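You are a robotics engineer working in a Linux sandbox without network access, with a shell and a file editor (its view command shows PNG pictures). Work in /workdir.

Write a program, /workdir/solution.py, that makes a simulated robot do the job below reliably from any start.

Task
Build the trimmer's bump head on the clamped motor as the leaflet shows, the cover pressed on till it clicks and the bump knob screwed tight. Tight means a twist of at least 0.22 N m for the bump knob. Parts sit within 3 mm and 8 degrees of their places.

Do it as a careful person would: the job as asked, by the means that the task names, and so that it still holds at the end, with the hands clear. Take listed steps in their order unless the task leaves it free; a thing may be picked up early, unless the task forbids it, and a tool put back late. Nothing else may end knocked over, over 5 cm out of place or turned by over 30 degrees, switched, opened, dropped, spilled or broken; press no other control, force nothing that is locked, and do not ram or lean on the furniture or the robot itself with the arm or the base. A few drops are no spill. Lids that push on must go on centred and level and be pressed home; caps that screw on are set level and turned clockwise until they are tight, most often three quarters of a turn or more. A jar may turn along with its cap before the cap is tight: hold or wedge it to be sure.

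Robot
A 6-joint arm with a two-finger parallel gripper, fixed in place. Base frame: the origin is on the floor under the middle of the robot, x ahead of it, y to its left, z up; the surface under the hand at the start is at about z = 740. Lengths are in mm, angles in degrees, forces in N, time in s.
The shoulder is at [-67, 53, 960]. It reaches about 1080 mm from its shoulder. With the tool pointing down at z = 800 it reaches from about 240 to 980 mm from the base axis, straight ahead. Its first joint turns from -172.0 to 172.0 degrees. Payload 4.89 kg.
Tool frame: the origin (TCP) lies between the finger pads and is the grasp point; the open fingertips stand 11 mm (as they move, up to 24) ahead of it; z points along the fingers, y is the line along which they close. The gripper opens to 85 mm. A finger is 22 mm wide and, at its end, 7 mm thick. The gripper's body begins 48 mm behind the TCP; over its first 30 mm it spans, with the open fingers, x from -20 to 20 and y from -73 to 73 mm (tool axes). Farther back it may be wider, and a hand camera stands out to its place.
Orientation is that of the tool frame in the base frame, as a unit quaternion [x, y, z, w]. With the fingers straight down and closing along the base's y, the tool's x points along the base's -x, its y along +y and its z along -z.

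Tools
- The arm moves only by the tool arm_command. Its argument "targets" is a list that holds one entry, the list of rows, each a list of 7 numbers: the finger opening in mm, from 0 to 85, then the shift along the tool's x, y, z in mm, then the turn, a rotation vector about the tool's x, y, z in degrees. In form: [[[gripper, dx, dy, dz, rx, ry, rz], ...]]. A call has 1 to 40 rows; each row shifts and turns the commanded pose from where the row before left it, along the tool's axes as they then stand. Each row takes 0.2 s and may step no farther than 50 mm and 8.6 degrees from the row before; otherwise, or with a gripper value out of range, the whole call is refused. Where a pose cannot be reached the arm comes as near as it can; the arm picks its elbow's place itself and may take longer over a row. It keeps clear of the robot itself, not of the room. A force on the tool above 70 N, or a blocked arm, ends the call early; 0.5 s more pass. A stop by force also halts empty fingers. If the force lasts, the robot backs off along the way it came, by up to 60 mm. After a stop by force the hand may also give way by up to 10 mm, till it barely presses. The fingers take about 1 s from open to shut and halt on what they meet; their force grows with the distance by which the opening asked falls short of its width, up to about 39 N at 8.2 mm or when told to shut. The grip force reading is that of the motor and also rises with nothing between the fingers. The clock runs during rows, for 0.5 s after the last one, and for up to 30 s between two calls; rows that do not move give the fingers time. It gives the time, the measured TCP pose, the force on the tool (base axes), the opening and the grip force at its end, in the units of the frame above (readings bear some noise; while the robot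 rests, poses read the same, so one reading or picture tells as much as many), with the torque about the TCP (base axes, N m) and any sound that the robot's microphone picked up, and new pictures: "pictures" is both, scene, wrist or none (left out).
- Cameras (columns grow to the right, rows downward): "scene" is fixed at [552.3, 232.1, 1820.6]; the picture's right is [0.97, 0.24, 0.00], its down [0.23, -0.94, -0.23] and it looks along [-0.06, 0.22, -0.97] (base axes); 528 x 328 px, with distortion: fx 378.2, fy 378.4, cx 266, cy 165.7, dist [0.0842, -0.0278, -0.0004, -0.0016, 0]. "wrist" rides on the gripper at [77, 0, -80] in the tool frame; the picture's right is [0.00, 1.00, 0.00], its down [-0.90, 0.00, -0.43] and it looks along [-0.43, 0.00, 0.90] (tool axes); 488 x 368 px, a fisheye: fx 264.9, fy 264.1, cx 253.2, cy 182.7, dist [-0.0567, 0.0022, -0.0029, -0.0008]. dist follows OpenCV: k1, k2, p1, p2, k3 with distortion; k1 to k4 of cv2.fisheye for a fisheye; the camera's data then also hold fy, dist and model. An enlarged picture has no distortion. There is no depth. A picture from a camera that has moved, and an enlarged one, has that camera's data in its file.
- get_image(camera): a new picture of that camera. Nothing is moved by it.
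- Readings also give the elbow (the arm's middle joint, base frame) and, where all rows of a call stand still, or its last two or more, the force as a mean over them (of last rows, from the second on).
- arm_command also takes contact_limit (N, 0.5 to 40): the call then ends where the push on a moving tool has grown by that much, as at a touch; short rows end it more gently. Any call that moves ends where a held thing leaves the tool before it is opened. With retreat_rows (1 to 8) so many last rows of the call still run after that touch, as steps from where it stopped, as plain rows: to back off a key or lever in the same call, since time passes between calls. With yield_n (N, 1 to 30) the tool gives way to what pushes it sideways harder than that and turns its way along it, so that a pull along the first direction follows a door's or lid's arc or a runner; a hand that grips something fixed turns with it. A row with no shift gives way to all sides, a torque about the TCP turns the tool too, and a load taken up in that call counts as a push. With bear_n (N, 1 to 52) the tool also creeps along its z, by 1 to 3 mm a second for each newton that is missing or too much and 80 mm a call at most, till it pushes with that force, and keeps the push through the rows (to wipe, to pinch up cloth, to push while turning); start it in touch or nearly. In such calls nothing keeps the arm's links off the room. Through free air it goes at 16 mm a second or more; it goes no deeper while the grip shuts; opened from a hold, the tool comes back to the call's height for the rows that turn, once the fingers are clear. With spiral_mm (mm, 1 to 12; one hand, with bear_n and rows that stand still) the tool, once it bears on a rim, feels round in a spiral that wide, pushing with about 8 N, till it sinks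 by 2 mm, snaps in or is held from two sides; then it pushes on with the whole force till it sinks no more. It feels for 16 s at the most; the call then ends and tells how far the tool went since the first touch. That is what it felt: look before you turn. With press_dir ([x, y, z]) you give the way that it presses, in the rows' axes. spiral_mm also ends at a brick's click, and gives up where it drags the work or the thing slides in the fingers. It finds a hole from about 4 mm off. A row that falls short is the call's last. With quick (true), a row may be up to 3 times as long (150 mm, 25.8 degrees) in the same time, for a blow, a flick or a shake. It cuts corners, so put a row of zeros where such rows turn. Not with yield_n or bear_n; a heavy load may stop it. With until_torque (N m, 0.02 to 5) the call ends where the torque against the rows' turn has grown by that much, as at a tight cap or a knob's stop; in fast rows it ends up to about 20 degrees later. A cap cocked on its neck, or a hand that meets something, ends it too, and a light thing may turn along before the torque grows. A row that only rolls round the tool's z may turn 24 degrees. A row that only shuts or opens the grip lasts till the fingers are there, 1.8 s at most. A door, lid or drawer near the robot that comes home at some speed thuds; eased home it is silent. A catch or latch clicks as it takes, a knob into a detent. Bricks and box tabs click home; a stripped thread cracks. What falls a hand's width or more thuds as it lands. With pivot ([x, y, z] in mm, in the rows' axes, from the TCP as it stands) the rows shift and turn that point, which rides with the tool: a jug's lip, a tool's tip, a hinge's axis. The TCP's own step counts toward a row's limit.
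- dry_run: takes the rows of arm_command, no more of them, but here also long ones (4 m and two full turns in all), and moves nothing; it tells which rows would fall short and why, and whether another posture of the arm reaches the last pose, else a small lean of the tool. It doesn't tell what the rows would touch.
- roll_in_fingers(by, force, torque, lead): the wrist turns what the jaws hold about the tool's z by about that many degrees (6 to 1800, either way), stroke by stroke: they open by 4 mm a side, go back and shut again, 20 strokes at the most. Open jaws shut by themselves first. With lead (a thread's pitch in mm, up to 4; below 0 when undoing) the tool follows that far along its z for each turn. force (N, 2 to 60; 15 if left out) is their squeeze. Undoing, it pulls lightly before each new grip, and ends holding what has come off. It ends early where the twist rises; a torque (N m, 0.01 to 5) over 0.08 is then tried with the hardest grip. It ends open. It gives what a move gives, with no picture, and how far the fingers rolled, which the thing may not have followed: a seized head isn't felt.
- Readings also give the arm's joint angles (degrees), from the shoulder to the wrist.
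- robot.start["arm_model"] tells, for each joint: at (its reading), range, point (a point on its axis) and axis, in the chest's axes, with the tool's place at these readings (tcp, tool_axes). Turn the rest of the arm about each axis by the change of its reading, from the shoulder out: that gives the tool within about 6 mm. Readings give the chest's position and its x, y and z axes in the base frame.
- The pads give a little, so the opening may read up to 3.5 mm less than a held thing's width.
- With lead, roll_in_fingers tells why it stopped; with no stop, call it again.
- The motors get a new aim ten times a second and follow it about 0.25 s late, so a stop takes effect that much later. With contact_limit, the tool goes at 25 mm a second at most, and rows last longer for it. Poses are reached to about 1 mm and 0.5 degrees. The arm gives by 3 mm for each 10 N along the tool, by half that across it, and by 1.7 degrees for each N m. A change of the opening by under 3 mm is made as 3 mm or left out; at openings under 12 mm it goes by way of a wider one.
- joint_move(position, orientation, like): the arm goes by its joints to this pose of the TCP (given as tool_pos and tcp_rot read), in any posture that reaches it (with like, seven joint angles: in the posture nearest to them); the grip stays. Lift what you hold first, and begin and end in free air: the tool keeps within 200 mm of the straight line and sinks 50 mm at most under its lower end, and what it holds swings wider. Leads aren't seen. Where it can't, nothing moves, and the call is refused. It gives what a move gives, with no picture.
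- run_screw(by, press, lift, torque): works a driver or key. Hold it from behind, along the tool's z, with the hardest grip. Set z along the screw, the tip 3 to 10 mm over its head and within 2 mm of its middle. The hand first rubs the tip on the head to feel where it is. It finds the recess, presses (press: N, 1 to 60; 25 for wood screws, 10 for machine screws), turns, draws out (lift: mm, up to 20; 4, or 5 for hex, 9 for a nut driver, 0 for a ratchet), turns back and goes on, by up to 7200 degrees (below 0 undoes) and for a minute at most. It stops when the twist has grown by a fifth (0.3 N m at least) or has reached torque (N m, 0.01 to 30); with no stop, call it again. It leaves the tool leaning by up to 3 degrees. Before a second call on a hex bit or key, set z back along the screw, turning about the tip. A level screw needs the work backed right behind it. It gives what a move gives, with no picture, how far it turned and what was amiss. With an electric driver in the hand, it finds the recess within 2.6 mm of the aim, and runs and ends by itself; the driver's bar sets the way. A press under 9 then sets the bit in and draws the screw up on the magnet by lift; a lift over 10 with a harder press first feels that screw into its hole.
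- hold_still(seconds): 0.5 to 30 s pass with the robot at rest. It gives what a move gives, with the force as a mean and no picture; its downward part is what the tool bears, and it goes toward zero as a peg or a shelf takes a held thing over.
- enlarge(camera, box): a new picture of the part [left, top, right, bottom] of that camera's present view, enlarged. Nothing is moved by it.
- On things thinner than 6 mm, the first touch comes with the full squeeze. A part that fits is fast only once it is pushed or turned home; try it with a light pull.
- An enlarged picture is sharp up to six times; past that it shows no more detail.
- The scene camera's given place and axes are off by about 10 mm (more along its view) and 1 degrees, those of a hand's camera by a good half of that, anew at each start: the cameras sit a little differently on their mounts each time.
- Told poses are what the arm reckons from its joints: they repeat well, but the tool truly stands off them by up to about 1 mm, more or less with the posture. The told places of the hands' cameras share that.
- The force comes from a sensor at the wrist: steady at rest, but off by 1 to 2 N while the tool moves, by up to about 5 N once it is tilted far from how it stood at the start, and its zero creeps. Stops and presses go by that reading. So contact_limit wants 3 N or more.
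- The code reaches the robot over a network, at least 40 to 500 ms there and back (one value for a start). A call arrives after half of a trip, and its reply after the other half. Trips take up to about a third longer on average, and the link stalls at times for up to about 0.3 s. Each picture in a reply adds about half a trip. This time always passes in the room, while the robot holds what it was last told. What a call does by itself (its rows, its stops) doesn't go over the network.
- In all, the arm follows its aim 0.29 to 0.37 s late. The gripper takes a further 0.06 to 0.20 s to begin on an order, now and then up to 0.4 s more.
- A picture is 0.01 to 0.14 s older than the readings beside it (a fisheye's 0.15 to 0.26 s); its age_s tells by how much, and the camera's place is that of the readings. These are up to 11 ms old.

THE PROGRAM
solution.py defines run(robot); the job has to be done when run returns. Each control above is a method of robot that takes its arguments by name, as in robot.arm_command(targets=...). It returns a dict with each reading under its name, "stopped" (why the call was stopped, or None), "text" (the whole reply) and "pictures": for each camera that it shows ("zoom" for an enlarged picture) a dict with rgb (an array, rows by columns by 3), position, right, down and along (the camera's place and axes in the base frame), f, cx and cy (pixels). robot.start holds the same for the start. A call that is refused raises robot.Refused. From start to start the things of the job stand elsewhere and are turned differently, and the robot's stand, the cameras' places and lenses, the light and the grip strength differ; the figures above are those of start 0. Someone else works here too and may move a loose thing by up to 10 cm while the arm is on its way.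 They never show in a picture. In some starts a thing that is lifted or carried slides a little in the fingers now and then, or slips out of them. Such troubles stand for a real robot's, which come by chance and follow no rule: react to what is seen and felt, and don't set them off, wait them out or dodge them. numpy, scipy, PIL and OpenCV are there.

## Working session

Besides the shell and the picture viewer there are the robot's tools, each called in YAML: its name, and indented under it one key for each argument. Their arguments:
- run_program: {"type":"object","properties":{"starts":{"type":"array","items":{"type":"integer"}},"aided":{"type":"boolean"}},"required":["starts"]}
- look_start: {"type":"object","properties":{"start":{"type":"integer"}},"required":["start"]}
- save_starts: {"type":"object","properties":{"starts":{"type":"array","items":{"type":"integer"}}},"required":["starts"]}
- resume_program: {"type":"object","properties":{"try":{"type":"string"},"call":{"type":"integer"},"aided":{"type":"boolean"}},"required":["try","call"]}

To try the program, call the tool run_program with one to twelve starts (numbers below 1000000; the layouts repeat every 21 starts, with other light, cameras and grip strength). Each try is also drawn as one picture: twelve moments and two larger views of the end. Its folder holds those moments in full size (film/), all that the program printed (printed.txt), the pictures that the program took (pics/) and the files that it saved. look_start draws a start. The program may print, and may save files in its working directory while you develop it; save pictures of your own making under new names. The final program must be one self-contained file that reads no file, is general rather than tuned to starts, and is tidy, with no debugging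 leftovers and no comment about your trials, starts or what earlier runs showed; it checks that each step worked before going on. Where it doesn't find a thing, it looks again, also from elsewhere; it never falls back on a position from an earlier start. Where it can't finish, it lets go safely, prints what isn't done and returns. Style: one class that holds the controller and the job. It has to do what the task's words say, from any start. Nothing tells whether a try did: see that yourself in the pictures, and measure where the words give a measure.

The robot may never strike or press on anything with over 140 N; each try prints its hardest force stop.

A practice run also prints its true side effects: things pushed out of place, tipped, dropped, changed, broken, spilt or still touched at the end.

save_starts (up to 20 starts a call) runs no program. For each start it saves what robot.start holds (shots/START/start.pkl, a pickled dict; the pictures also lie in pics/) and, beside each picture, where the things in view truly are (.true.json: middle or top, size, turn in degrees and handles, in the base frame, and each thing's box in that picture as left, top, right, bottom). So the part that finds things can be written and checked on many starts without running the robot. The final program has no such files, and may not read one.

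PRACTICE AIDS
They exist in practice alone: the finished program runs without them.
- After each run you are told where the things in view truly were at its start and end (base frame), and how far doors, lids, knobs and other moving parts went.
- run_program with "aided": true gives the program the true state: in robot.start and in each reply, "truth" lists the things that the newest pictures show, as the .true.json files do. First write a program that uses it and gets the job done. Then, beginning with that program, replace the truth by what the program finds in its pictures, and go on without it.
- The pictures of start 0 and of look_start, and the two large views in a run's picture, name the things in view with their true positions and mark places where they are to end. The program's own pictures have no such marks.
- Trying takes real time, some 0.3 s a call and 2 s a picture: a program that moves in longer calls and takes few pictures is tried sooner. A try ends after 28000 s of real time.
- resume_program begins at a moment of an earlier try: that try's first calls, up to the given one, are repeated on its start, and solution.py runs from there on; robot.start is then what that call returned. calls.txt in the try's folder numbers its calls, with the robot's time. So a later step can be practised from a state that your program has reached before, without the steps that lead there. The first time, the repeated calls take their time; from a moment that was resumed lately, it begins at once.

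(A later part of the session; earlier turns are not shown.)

View /workdir/v/a.png

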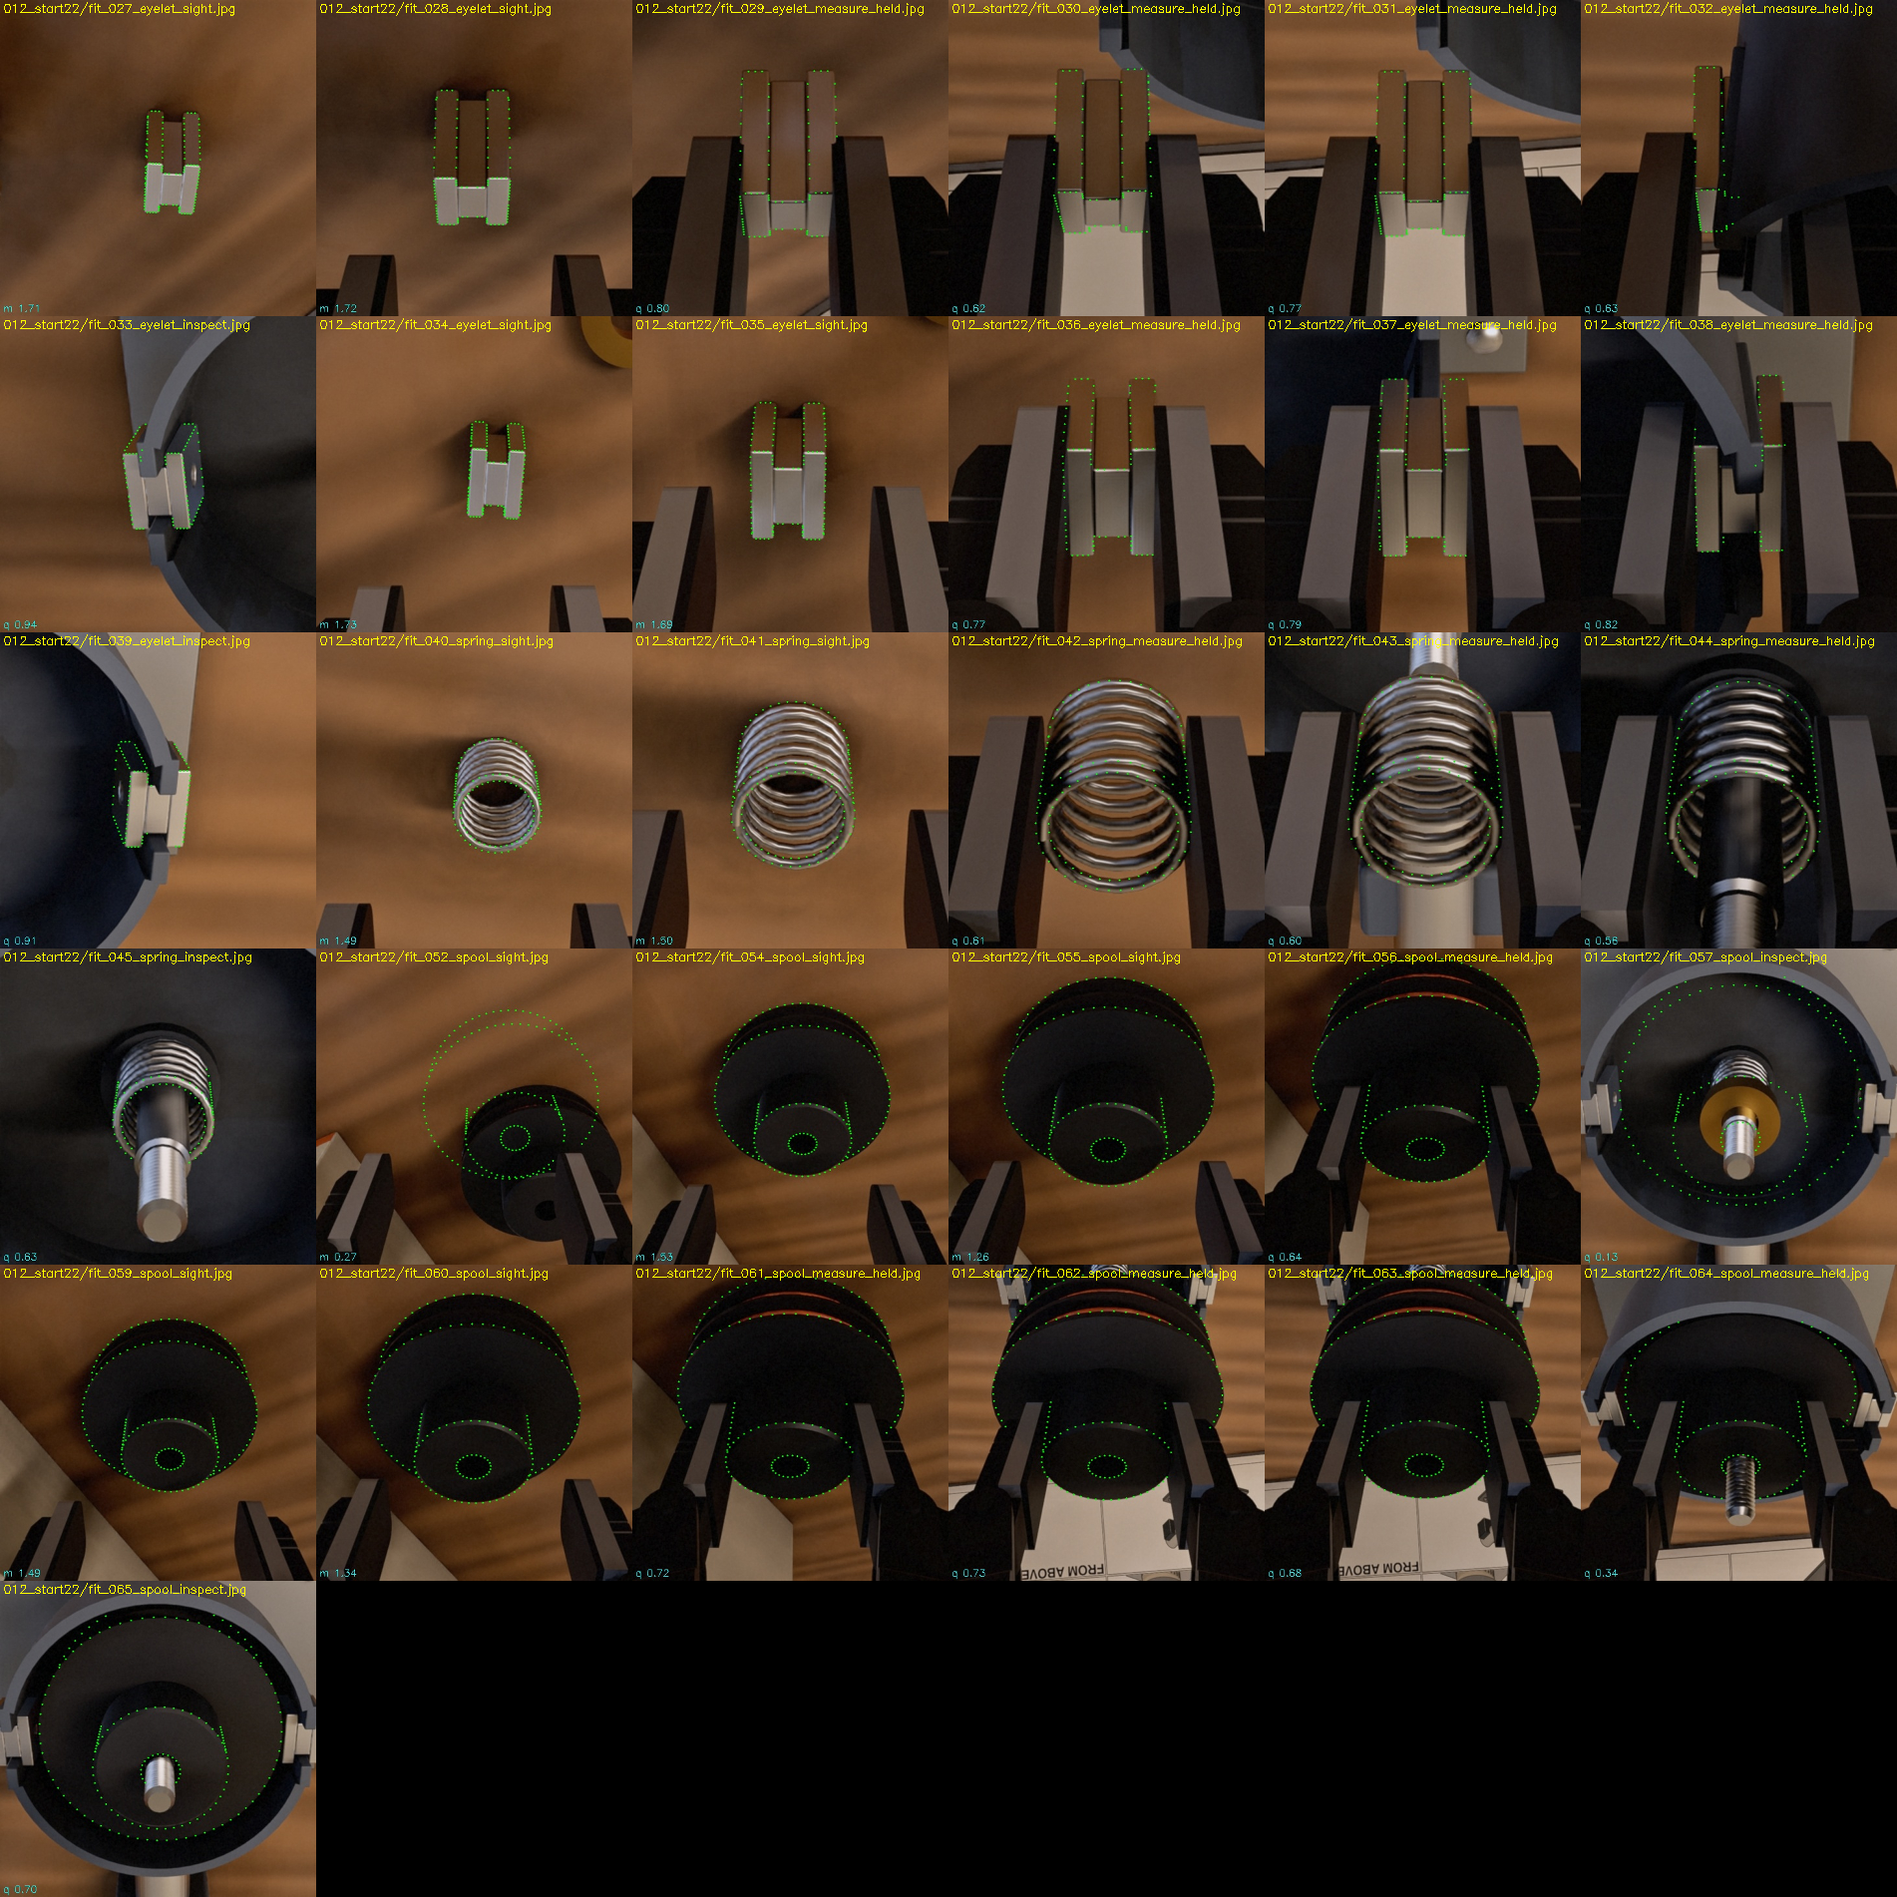

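```bash
cd /workdir; ls; ls dev runs; wc -l dev/*.py; cat dev/job.py | sed -n 1,420p
```

```text
dev
mont.py
pics
runs
shots
solution.py
start0
v
dev:
base.py
core.py
core2.py
dbg.py
dbg2.py
e1.py
e2.py
e3.py
e4.py
e5.py
e6.py
fit0.py
fit1.py
fit2.py
fit3.py
fit4.py
job.py
mfit.py
motors.pkl
r1.py
r2.py
t1.py
t2.py
t3.py
t4.py
x1.pkl
x2.pkl

runs:
002_start0
003_start0
004_start0
005_start0
006_start0
007_start0
008_start0
009_start22
010_start22
011_start22
012_start22
012_start29
012_start32
    72 dev/base.py
   288 dev/core.py
   351 dev/core2.py
    17 dev/dbg.py
    83 dev/dbg2.py
    23 dev/e1.py
    33 dev/e2.py
    28 dev/e3.py
    74 dev/e4.py
    61 dev/e5.py
    16 dev/e6.py
    30 dev/fit0.py
    11 dev/fit1.py
    14 dev/fit2.py
    46 dev/fit3.py
    12 dev/fit4.py
   849 dev/job.py
    88 dev/mfit.py
    12 dev/r1.py
    22 dev/r2.py
    14 dev/t1.py
    19 dev/t2.py
    11 dev/t3.py
    29 dev/t4.py
  2203 total
"""Builds the trimmer's bump head on the clamped motor.

Lengths are in mm and angles in degrees. Poses are 4 x 4 matrices in the base frame. A part's own frame has its
origin in the middle of its underside; the motor's lies on the table under the shaft, with y along the pole.
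"""
import cv2
import numpy as np
from scipy.spatial import cKDTree
from scipy.spatial.transform import Rotation

TABLE = 740.0
SHAFT_TIP = 117.0
BOX_HEIGHT = 80.0
TRAVEL = TABLE + SHAFT_TIP + 40.0
FINGER_REACH = ([0, 15, 25, 35, 45, 55, 70, 85], [24.3, 24.3, 24.0, 23.0, 21.8, 20.2, 16.3, 11.0])
WRIST_BACK, WRIST_LINK, WRIST_SIDE, WRIST_RADIUS, ARM_REACH = 242.0, 100.0, 134.0, 62.0, 806.0
ELBOW_ROOM = 510.0
KNOB_TORQUE, KNOB_PITCH = 0.3, 1.25

# tips: height of the fingertips on the part; width: opening that holds it; wide: opening on the way to it
PARTS = dict(
    housing=dict(radius=47.5, height=36.0, tips=23.0, width=5.2, wide=20.0),
    eyelet=dict(radius=10.5, height=16.5, tips=7.0, width=12.0, wide=24.0),
    spring=dict(radius=9.6, height=21.5, tips=8.0, width=19.6, wide=32.0),
    collar=dict(radius=12.0, height=8.0, tips=1.5, width=23.9, wide=36.0),
    spool=dict(radius=38.0, height=46.0, tips=27.0, width=36.8, wide=52.0),
    cover=dict(radius=52.6, height=19.0, tips=9.5, width=49.0, wide=62.0),
    knob=dict(radius=23.0, height=25.0, tips=4.0, width=45.8, wide=58.0),
)
# the leaflet's order, with each part's place in the motor's frame
STEPS = [('housing', (0, 0, 50)), ('eyelet', (45.3, 0, 61)), ('eyelet', (-45.3, 0, 61)), ('spring', (0, 0, 59)),
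         ('collar', (0, 0, 81)), ('spool', (0, 0, 55)), ('cover', (0, 0, 80)), ('knob', (0, 0, 101))]


class BumpHeadBuilder:
    def __init__(self, robot):
        self.robot = robot
        self.state = start = robot.start
        self.opening = 85.0
        self.shapes = self.make_shapes()
        self.fisheye = start['pictures']['wrist']
        self.lens = self.inv(self.tool) @ self.camera_frame(self.fisheye)
        self.mounts = dict(wrist=np.eye(4), scene=np.eye(4))
        self.shoulder = np.add(start['chest position'], start['arm_model']['point'][0])
        self.motor = self.leaflet = self.clutter = self.held = None
        self.loose, self.built = [], []
        self.surveys = 0

    # ---------------------------------------------------------------- frames

    inv = staticmethod(np.linalg.inv)

    @staticmethod
    def frame(pos=(0, 0, 0), turn=(0, 0, 0)):
        T = np.eye(4)
        T[:3, :3] = Rotation.from_rotvec(np.radians(np.array(turn, float))).as_matrix()
        T[:3, 3] = pos
        return T

    @staticmethod
    def apply(T, points):
        return np.asarray(points, float) @ T[:3, :3].T + T[:3, 3]

    @staticmethod
    def turn_of(T):
        return np.degrees(Rotation.from_matrix(T[:3, :3]).as_rotvec())

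    @staticmethod
    def wrap(angle, period=360.0):
        return (angle + period / 2) % period - period / 2

    @staticmethod
    def apart(A, B):
        return float(np.hypot(*(A - B)[:2, 3]))

    @staticmethod
    def tilt_of(axis):
        """The rotation vector that takes straight up to this axis."""
        side = np.hypot(axis[0], axis[1])
        return np.degrees(np.arctan2(side, axis[2])) * np.array([-axis[1], axis[0], 0]) / (side + 1e-12)

    def yaw_of(self, T):
        return np.degrees(np.arctan2(T[1, 0], T[0, 0]))

    def bearing(self, point):
        return np.degrees(np.arctan2(point[1] - self.shoulder[1], point[0] - self.shoulder[0]))

    def upright(self, point, heading):
        return self.frame(point, (0, 0, heading)) @ self.frame(turn=(0, 180, 0))

    def raised(self, T, height):
        return self.frame((0, 0, height)) @ T

    def twist(self, T):
        """How far a tool pose is turned about its own axis from facing away from the robot."""
        level = self.frame(turn=-self.tilt_of(-T[:3, 2])) @ T
        return self.wrap(self.yaw_of(level) + 180 - self.bearing(T[:3, 3]))

    @property
    def tool(self):
        T = self.frame(self.state['tool_pos'])
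        T[:3, :3] = Rotation.from_quat(self.state['tcp_rot']).as_matrix()
        return T

    # ---------------------------------------------------------------- shapes

    @staticmethod
    def arc(radius, z, count, start=0.0, stop=360.0):
        t = np.radians(start + (stop - start) * (np.arange(count) + 0.5) / count)
        return np.c_[radius * np.cos(t), radius * np.sin(t), 0 * t + z, -np.sin(t), np.cos(t), 0 * t]

    @staticmethod
    def line(a, b, count):
        a, b = np.array(a, float), np.array(b, float)
        share = (np.arange(count)[:, None] + 1) / (count + 1)
        return np.c_[a + share * (b - a), np.tile((b - a) / np.linalg.norm(b - a), (count, 1))]

    def make_shapes(self):
        """Edge points with their tangents, and solids (tubes and boxes), of everything that is looked for."""
        arc, line = self.arc, self.line

        def mirrored(*edges):
            return np.vstack([np.vstack(edges) * np.tile((x, y, 1), 2) for x in (1, -1) for y in (1, -1)])

        def rectangle(x, y, z, count):
            return mirrored(line((0, y, z), (x, y, z), count), line((x, 0, z), (x, y, z), count))

        def shape(top, lower=(), rough=(), limbs=(), tubes=(), boxes=(), period=0):
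            return dict(outline=np.vstack([*top, *rough]), edges=np.vstack([*top, *lower]), limbs=limbs,
                        tubes=tubes, boxes=boxes, period=period)

        slant = np.tan(np.radians(30))
        return dict(
            motor=shape([rectangle(69.7, 49.6, 4.1, 18)],
                        [rectangle(7, 5.25, 57.2, 3), arc(4.97, 95.1, 20), arc(3.96, 115.3, 24), arc(2.96, 117, 20)],
                        rough=[arc(38, 24, 60, 115, 425)] + [line((x, 45, 28), (x, 150, 28), 30) for x in (-13, 13)],
                        limbs=[(4.97, 60, 94, 14), (3.92, 97, 114, 8)],
                        tubes=[(-1, 37, 0, 43), (-1, 30, 0, 49), (-1, 4.97, 0, 95.1), (-1, 3.92, 0, 115.3), (-1, 2.96, 0, 117)],
                        boxes=[(-69.7, 69.7, -49.6, 49.6, 0, 4.1), (-7, 7, -5.25, 5.25, 0, 57.2), (-14, 14, 0, 150, 12, 42),
                               (-24, 24, 110, 142, 0, 32)], period=360),
            leaflet=shape([line((-210, 0, 1), (210, 0, 1), 60)]
                          + [line((x, z * slant - 12, z), (x, z * slant + 12, z), 5) for x in (-210, 210) for z in (20, 55, 90, 125)],
                          boxes=[(-212, 212, z * slant - 2, 195, 0, z + 10) for z in range(0, 260, 10)], period=360),
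            housing=shape([mirrored(arc(47.5, 36, 16, 19, 90), arc(44, 36, 16, 19, 90),
                                    line((43.6, 6.2, 36), (47, 6.2, 36), 3), line((47, 6.2, 36), (47, 13, 36), 4)),
                           arc(12.5, 9, 28), rectangle(7.45, 5.7, 9, 4)],
                          [arc(47.5, 0, 48), mirrored(*[line((x, 6.2, 12), (x, 6.2, 36), 6) for x in (43.6, 47)])],
                          tubes=[(-1, 47.5, 0, 3), (-1, 12.5, 0, 9), (44, 47.5, 0, 36)], period=180),
            eyelet=shape([mirrored(line((6, 0, 16.5), (6, 8.5, 16.5), 7), line((2.5, 8.5, 16.5), (6, 8.5, 16.5), 4),
                                   line((2.5, 5.4, 16.5), (2.5, 8.5, 16.5), 3), line((0, 5.4, 16.5), (2.5, 5.4, 16.5), 2))],
                         [mirrored(line((6, 8.5, 0), (6, 8.5, 16.5), 8), line((2.5, 8.5, 0), (2.5, 8.5, 16.5), 8),
                                   line((6, 0, 0), (6, 8.5, 0), 3), line((2.5, 8.5, 0), (6, 8.5, 0), 3))],
                         boxes=[(-6, -2.5, -8.5, 8.5, 0, 16.5), (2.5, 6, -8.5, 8.5, 0, 16.5), (-3, 3, -5.4, 5.4, 0, 16.5)],
                         period=180),
            spring=shape([arc(9.6, 21.5, 40), arc(8, 21.5, 40)], [arc(9.6, 0.8, 40)], limbs=[(9.6, 1, 21, 12)],
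                         tubes=[(8, 9.6, 0, 21.5)]),
            collar=shape([arc(12, 8, 48), arc(5.5, 8, 32)], [arc(12, 0, 48), arc(5.5, 0, 32)], tubes=[(5.5, 12, 0, 8)]),
            spool=shape([arc(38, 21.8, 72), arc(19, 45.3, 48), arc(5.5, 46, 24)], [arc(38, 0, 72)], limbs=[(19, 22, 45, 10)],
                        tubes=[(5.5, 38, 0, 21.8), (5.5, 19, 0, 45.3)]),
            cover=shape([arc(52.6, 6.6, 72), arc(24, 19, 48), arc(20.4, 19, 48)], [arc(52.6, 0.4, 72), arc(24, 8.2, 48)],
                        tubes=[(20.4, 52.6, 0, 6.6), (20.4, 24, 0, 19)]),
            knob=shape([arc(20, 21, 72)], [arc(22.3, 0, 48)], tubes=[(-1, 20, 0, 21), (-1, 22.3, 0, 15)]),
        )

    @staticmethod
    def reach(gap):
        """How far the fingertips stand ahead of the TCP."""
        return float(np.interp(gap, *FINGER_REACH))

    def fingers(self, gap):
        tip, inner = self.reach(gap), gap / 2
        boxes = [(-12, 12, inner, inner + 8.5, tip - 40, tip + 0.5), (-14, 14, inner + 2, inner + 35, -60, tip - 30)]
        return dict(tubes=(), boxes=boxes + [(a, b, -d, -c, e, f) for a, b, c, d, e, f in boxes])

    def hand_points(self, gap):
        """Points on the fingers, the gripper's body and its camera, in the tool's frame."""
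        tip, inner = self.reach(gap), gap / 2
        slabs = [(-x, x, side * inner, side * (inner + y), tip - back) for side in (-1, 1)
                 for back, x, y in ((0, 11, 7), (18, 11, 8), (34, 11, 15), (42, 14, 25), (50, 20, 31))]
        slabs += [(-20, 20, -54 - inner / 2.2, 54 + inner / 2.2, -48), (-20, 20, -61 - inner / 3.5, 61 + inner / 3.5, -62),
                  (-38, 38, -45, 45, -76), (55, 100, -25, 25, -66), (40, 110, -25, 25, -90), (-48, 48, -48, 48, -150)]
        return np.array([(x, y, z) for x0, x1, y0, y1, z in slabs for x in np.linspace(x0, x1, int((x1 - x0) / 9) + 2)
                         for y in np.linspace(y0, y1, int(abs(y1 - y0) / 9) + 2)])

    # ---------------------------------------------------------------- room and reach

    def things(self, without=None):
        fixed = [(kind, pose) for kind, pose in (('motor', self.motor), ('leaflet', self.leaflet)) if pose is not None]
        return fixed + [(part['kind'], part['pose']) for part in self.built + self.loose if part is not without]

    def head(self):
        return [('motor', self.motor)] + [(part['kind'], part['pose']) for part in self.built]

    def room(self, points, without=None):
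        """The distance of each point from the nearest known thing, which counts as solid down to the table."""
        room = np.full(len(points), 200.0)
        for kind, pose in self.things(without):
            x, y, z = self.apply(self.inv(pose), points).T
            for _, radius, _, top in self.shapes[kind]['tubes']:
                room = np.minimum(room, np.maximum(np.hypot(x, y) - radius, z - top))
            for x0, x1, y0, y1, _, top in self.shapes[kind]['boxes']:
                room = np.minimum(room, np.max([x0 - x, x - x1, y0 - y, y - y1, z - top], axis=0))
        if self.clutter is not None:
            beside = self.clutter.query(points[:, :2], distance_upper_bound=200)[0] - 8
            room = np.minimum(room, np.maximum(beside, points[:, 2] - TABLE - BOX_HEIGHT))
        return room

    def wrist(self, T):
        """The wrist's three joints for a tool pose, and how far the arm has to stretch to the first of them."""
        last = T[:3, 3] - WRIST_BACK * T[:3, 2]
        angle = np.radians(self.bearing(last)) - np.arcsin(min(1.0, WRIST_SIDE / np.hypot(*(last - self.shoulder)[:2])))
        side = np.array([-np.sin(angle), np.cos(angle), 0])
        link = np.cross(T[:3, 2], side)
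        middle = last - WRIST_LINK * link / np.linalg.norm(link)
        first = middle - WRIST_SIDE * side
        return np.array([first, middle, last]), np.linalg.norm(first - self.shoulder)

    def reachable(self, T):
        top = self.raised(T, max(0.0, TRAVEL - T[2, 3]))
        return abs(self.twist(T)) < 140 and max(self.wrist(T)[1], self.wrist(top)[1]) < ARM_REACH

    def clearance(self, T, hand, without=None):
        room = self.room(np.vstack([self.wrist(T)[0], self.apply(T, hand)]), without)
        return min(room[:3].min() - WRIST_RADIUS, room[3:].min())

    # ---------------------------------------------------------------- motion

    def send(self, rows, **options):
        rows = [[self.opening] + [float(v) for v in row] for row in rows]
        for first in range(0, len(rows), 40):
            self.state = self.robot.arm_command(targets=[rows[first:first + 40]], **options)
            if self.state['stopped']:
                break
        return self.state['stopped']

    def path(self, start, goal, step=40.0):
        """Poses on the direct way, kept off the robot's body and turning so that the last joint stays in its range."""
        ends = np.array([start[:3, 3], goal[:3, 3]]) - self.shoulder
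        nearest = min(ELBOW_ROOM, *np.hypot(ends[:, 0], ends[:, 1]))

        def points(count):
            line = np.linspace(*ends, count + 1)
            line[:, :2] *= np.maximum(1, nearest / np.hypot(line[:, :1], line[:, 1:2]))
            return self.shoulder + line

        tilts = [self.tilt_of(-T[:3, 2]) for T in (start, goal)]
        heading = self.bearing(start[:3, 3]) + self.twist(start)
        spin = self.twist(goal) - self.twist(start) + self.wrap(self.bearing(goal[:3, 3]) - self.bearing(start[:3, 3]))
        length = 40 * np.linalg.norm(np.diff(points(40), axis=0), axis=1).max()
        count = int(max(length / step, (abs(spin) + np.linalg.norm(tilts[1] - tilts[0])) / 8.2)) + 1
        return [self.frame(point, tilts[0] + share * (tilts[1] - tilts[0])) @ self.upright((0, 0, 0), heading + share * spin)
                for point, share in zip(points(count), np.linspace(0, 1, count + 1))]

    def move(self, goal, step=40.0, **options):
        path = self.path(self.tool, goal, step)
        steps = [self.inv(a) @ b for a, b in zip(path, path[1:])]
        return self.send([[*s[:3, 3], *self.turn_of(s)] for s in steps], **options)

    def lift(self, height, step=40.0, **options):
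        return self.move(self.raised(self.tool, height), step, **options)

    def travel(self, goal):
        """Goes to the goal over everything that stands between, with whatever the hand holds."""
        if self.apart(self.tool, goal) > 25 or abs(self.twist(self.tool) - self.twist(goal)) > 20:
            points = self.hand_points(self.state['finger_gap'])
            if self.held:
                points = np.vstack([points, self.apply(self.held['in_hand'], self.shapes[self.held['kind']]['edges'][:, :3])])
            for height in TRAVEL + np.arange(0, 200, 15):
                ends = [self.raised(T, max(0.0, height - T[2, 3])) for T in (self.tool, goal)]
                if min(self.clearance(T, points) for T in self.path(*ends, 15)[1:-1] or ends) > 8:
                    break
            if ends[0][2, 3] > self.tool[2, 3] + 2:
                self.move(ends[0])
            self.move(ends[1])
        for _ in range(3):
            if np.linalg.norm((self.tool - goal)[:3, 3]) < 1.5 and np.linalg.norm(self.turn_of(self.inv(self.tool) @ goal)) < 1:
                return
            if self.move(goal, 25.0):
                break
        if np.linalg.norm((self.tool - goal)[:3, 3]) > 5:
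            raise RuntimeError('the arm did not get where it was sent')

    def settle(self, goal):
        """Homes in on the goal; the small hops carry the joints through their dead band."""
        for attempt in range(7):
            self.move(self.raised(goal, 1.2 * (attempt % 2)))
            if self.apart(self.tool, goal) < 0.25 + 0.03 * attempt:
                break

    def jaws(self, opening):
        if opening != self.opening:
            self.opening = float(opening)
            self.send([[0] * 6])
        return self.state['finger_gap']

    def rest(self):
        self.state = self.robot.hold_still(seconds=0.5)
        return np.array(self.state['contact_force'])

    # ---------------------------------------------------------------- pictures

    @staticmethod
    def camera_frame(picture):
        T = np.eye(4)
        T[:3, :3] = Rotation.from_matrix(np.array([picture['right'], picture['down'], picture['along']]).T).as_matrix()
        T[:3, 3] = picture['position']
        return T

    def make_view(self, picture, camera):
        return dict(image=cv2.GaussianBlur(np.asarray(picture['rgb'], np.float32), (0, 0), 0.7), camera=camera,
                    told=self.camera_frame(picture), f=picture['f'], centre=np.array([picture['cx'], picture['cy']]),
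                    tool=self.tool, gap=self.state['finger_gap'])

    def camera(self, view):
        return view['told'] @ self.mounts[view['camera']]

    def project(self, view, points):
        q = self.apply(self.inv(self.camera(view)), points)
        return view['centre'] + view['f'] * q[..., :2] / np.maximum(q[..., 2:], 1.0)

    def close_up(self, point, radius):
        """An enlarged picture from the hand's camera that holds a ball of this radius round the point."""
        lens = self.fisheye
        q = self.apply(self.inv(self.tool @ self.lens @ self.mounts['wrist']), point)
        angle = np.arctan2(np.hypot(*q[:2]), q[2])
        out = lens['f'] * angle * (1 + lens['dist'][0] * angle ** 2)
        pixel = (lens['cx'], lens['cy']) + out * q[:2] / (np.hypot(*q[:2]) + 1e-9)
        half = np.clip(lens['f'] * np.arctan(radius / np.linalg.norm(q)), 40, 180)
        pixel = np.clip(pixel, half, np.array(lens['rgb'].shape[1::-1]) - half)
        box = [int(round(v)) for v in (*(pixel - half), *(pixel + half))]
        return self.make_view(self.robot.enlarge(camera='wrist', box=box)['pictures']['zoom'], 'wrist')

    def overview(self, zoom=4):
        """The scene camera's whole view, pieced together from enlarged tiles."""
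        scene = self.robot.start['pictures']['scene']
        height, width = scene['rgb'].shape[:2]
        whole = dict(scene, f=zoom * scene['f'], cx=zoom * scene['cx'], cy=zoom * scene['cy'],
                     rgb=np.zeros((zoom * height, zoom * width, 3), np.uint8))
        wide, high = 1.06 * width / zoom, 1.06 * height / zoom
        for left in np.linspace(0, width - wide, zoom):
            for top in np.linspace(0, height - high, zoom):
                box = [int(round(v)) for v in (left, top, left + wide, top + high)]
                tile = self.robot.enlarge(camera='scene', box=box)['pictures']['zoom']
                scale = whole['f'] / tile['f']
                warp = np.array([[scale, 0, whole['cx'] - scale * tile['cx']], [0, scale, whole['cy'] - scale * tile['cy']]])
                cv2.warpAffine(np.asarray(tile['rgb'], np.uint8), warp, (zoom * width, zoom * height), whole['rgb'],
                               borderMode=cv2.BORDER_TRANSPARENT)
        return self.make_view(whole, 'scene')

    def look_pose(self, point, twist, distance, lean=0.0):
        T = self.upright((0, 0, 0), self.bearing(point) + twist) @ self.frame(turn=(0, lean, 0))
        T[:3, 3] = np.asarray(point) - self.apply(T @ self.lens, (0, 0, distance))
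        return T

    def plan_view(self, view, centre, half, pixel, z):
        """The picture redrawn as a map of the level plane at z, and the offsets of its rows and columns."""
        steps = np.arange(-round(half / pixel), round(half / pixel) + 1) * pixel
        x, y = np.meshgrid(centre[0] + steps, centre[1] + steps)
        grid = self.project(view, np.stack([x, y, 0 * x + z], axis=2)).astype(np.float32)
        middle = len(steps) // 2
        shrink = np.linalg.norm(grid[middle, middle + 1] - grid[middle, middle])
        image = cv2.GaussianBlur(view['image'], (0, 0), np.clip(0.45 * shrink, 0.3, 8))
        return cv2.remap(image, grid, None, cv2.INTER_LINEAR, borderMode=cv2.BORDER_REPLICATE), steps

    # ---------------------------------------------------------------- finding and measuring

    def search(self, view, kind, centre, half, count=1, yaws=None, base=TABLE):
        """The upright poses near the centre at which the picture's edges run most like the thing's outline."""
        edges = self.shapes[kind]['outline']
        radius = np.hypot(edges[:, 0], edges[:, 1]).max()
        pixel = np.clip(radius / 20, 0.5, 2.5)
        size = int(radius / pixel) + 2
        levels = []
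        for z in np.unique(edges[:, 2]):
            plan, steps = self.plan_view(view, centre, half + size * pixel, pixel, base + z)
            gx, gy = (cv2.Sobel(np.sqrt(plan + 4), -1, *d) / 8 for d in ((1, 0), (0, 1)))
            c, s, energy = (cv2.GaussianBlur(v.sum(axis=2), (0, 0), 0.8) for v in (gx * gx - gy * gy, 2 * gx * gy, gx * gx + gy * gy))
            levels.append((edges[edges[:, 2] == z], c / (energy + 0.12), s / (energy + 0.12)))
        if yaws is None:
            yaws = np.arange(0, self.shapes[kind]['period'] or 1, 6.0 if radius > 30 else 10.0)
        best, turn = np.full(c.shape, -1, np.float32), np.zeros(c.shape, np.float32)
        for yaw in yaws:
            score, R = 0, self.frame(turn=(0, 0, yaw))
            for level, c, s in levels:
                cells = np.round(self.apply(R, level[:, :3]) / pixel).astype(int) + size
                tx, ty, _ = self.apply(R, level[:, 3:]).T
                for field, weights in ((c, ty * ty - tx * tx), (s, -2 * tx * ty)):
                    kernel = np.zeros((2 * size + 1,) * 2, np.float32)
                    np.add.at(kernel, (cells[:, 1], cells[:, 0]), weights / len(edges))
                    score = score + cv2.filter2D(field, -1, kernel)
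            turn[score > best] = yaw
            best = np.maximum(best, score)
        inner = slice(size, -size)
        best, turn, steps = best[inner, inner].copy(), turn[inner, inner], steps[inner]
        found = []
        for _ in range(count):
            row, column = np.unravel_index(best.argmax(), best.shape)
            pose = self.frame((centre[0] + steps[column], centre[1] + steps[row], base), (0, 0, turn[row, column]))
            found.append((float(best[row, column]), pose))
            cv2.circle(best, (int(column), int(row)), int(0.4 * size), -1, -1)
        return found

    @staticmethod
    def hidden(shape, points, eye):
        rays = eye - points
        rays /= np.linalg.norm(rays, axis=1, keepdims=True)
        along = np.r_[np.arange(0.6, 10, 0.8), np.arange(10, 120, 1.6)]
        x, y, z = np.moveaxis(points[:, None] + rays[:, None] * along[:, None], 2, 0)
        r, skin = np.hypot(x, y), 0.12
        hit = np.zeros(r.shape, bool)
        for r0, r1, z0, z1 in shape['tubes']:
            hit |= (r > r0 + skin) & (r < r1 - skin) & (z > z0 + skin) & (z < z1 - skin)
        for x0, x1, y0, y1, z0, z1 in shape['boxes']:
            hit |= (x > x0 + skin) & (x < x1 - skin) & (y > y0 + skin) & (y < y1 - skin) & (z > z0 + skin) & (z < z1 - skin)
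        return hit.any(axis=1)

    def seen_edges(self, view, kind, pose, others=()):
        shape, eye = self.shapes[kind], self.camera(view)[:3, 3]
        x, y, _ = self.apply(self.inv(pose), eye)
        edges = [shape['edges']]
```

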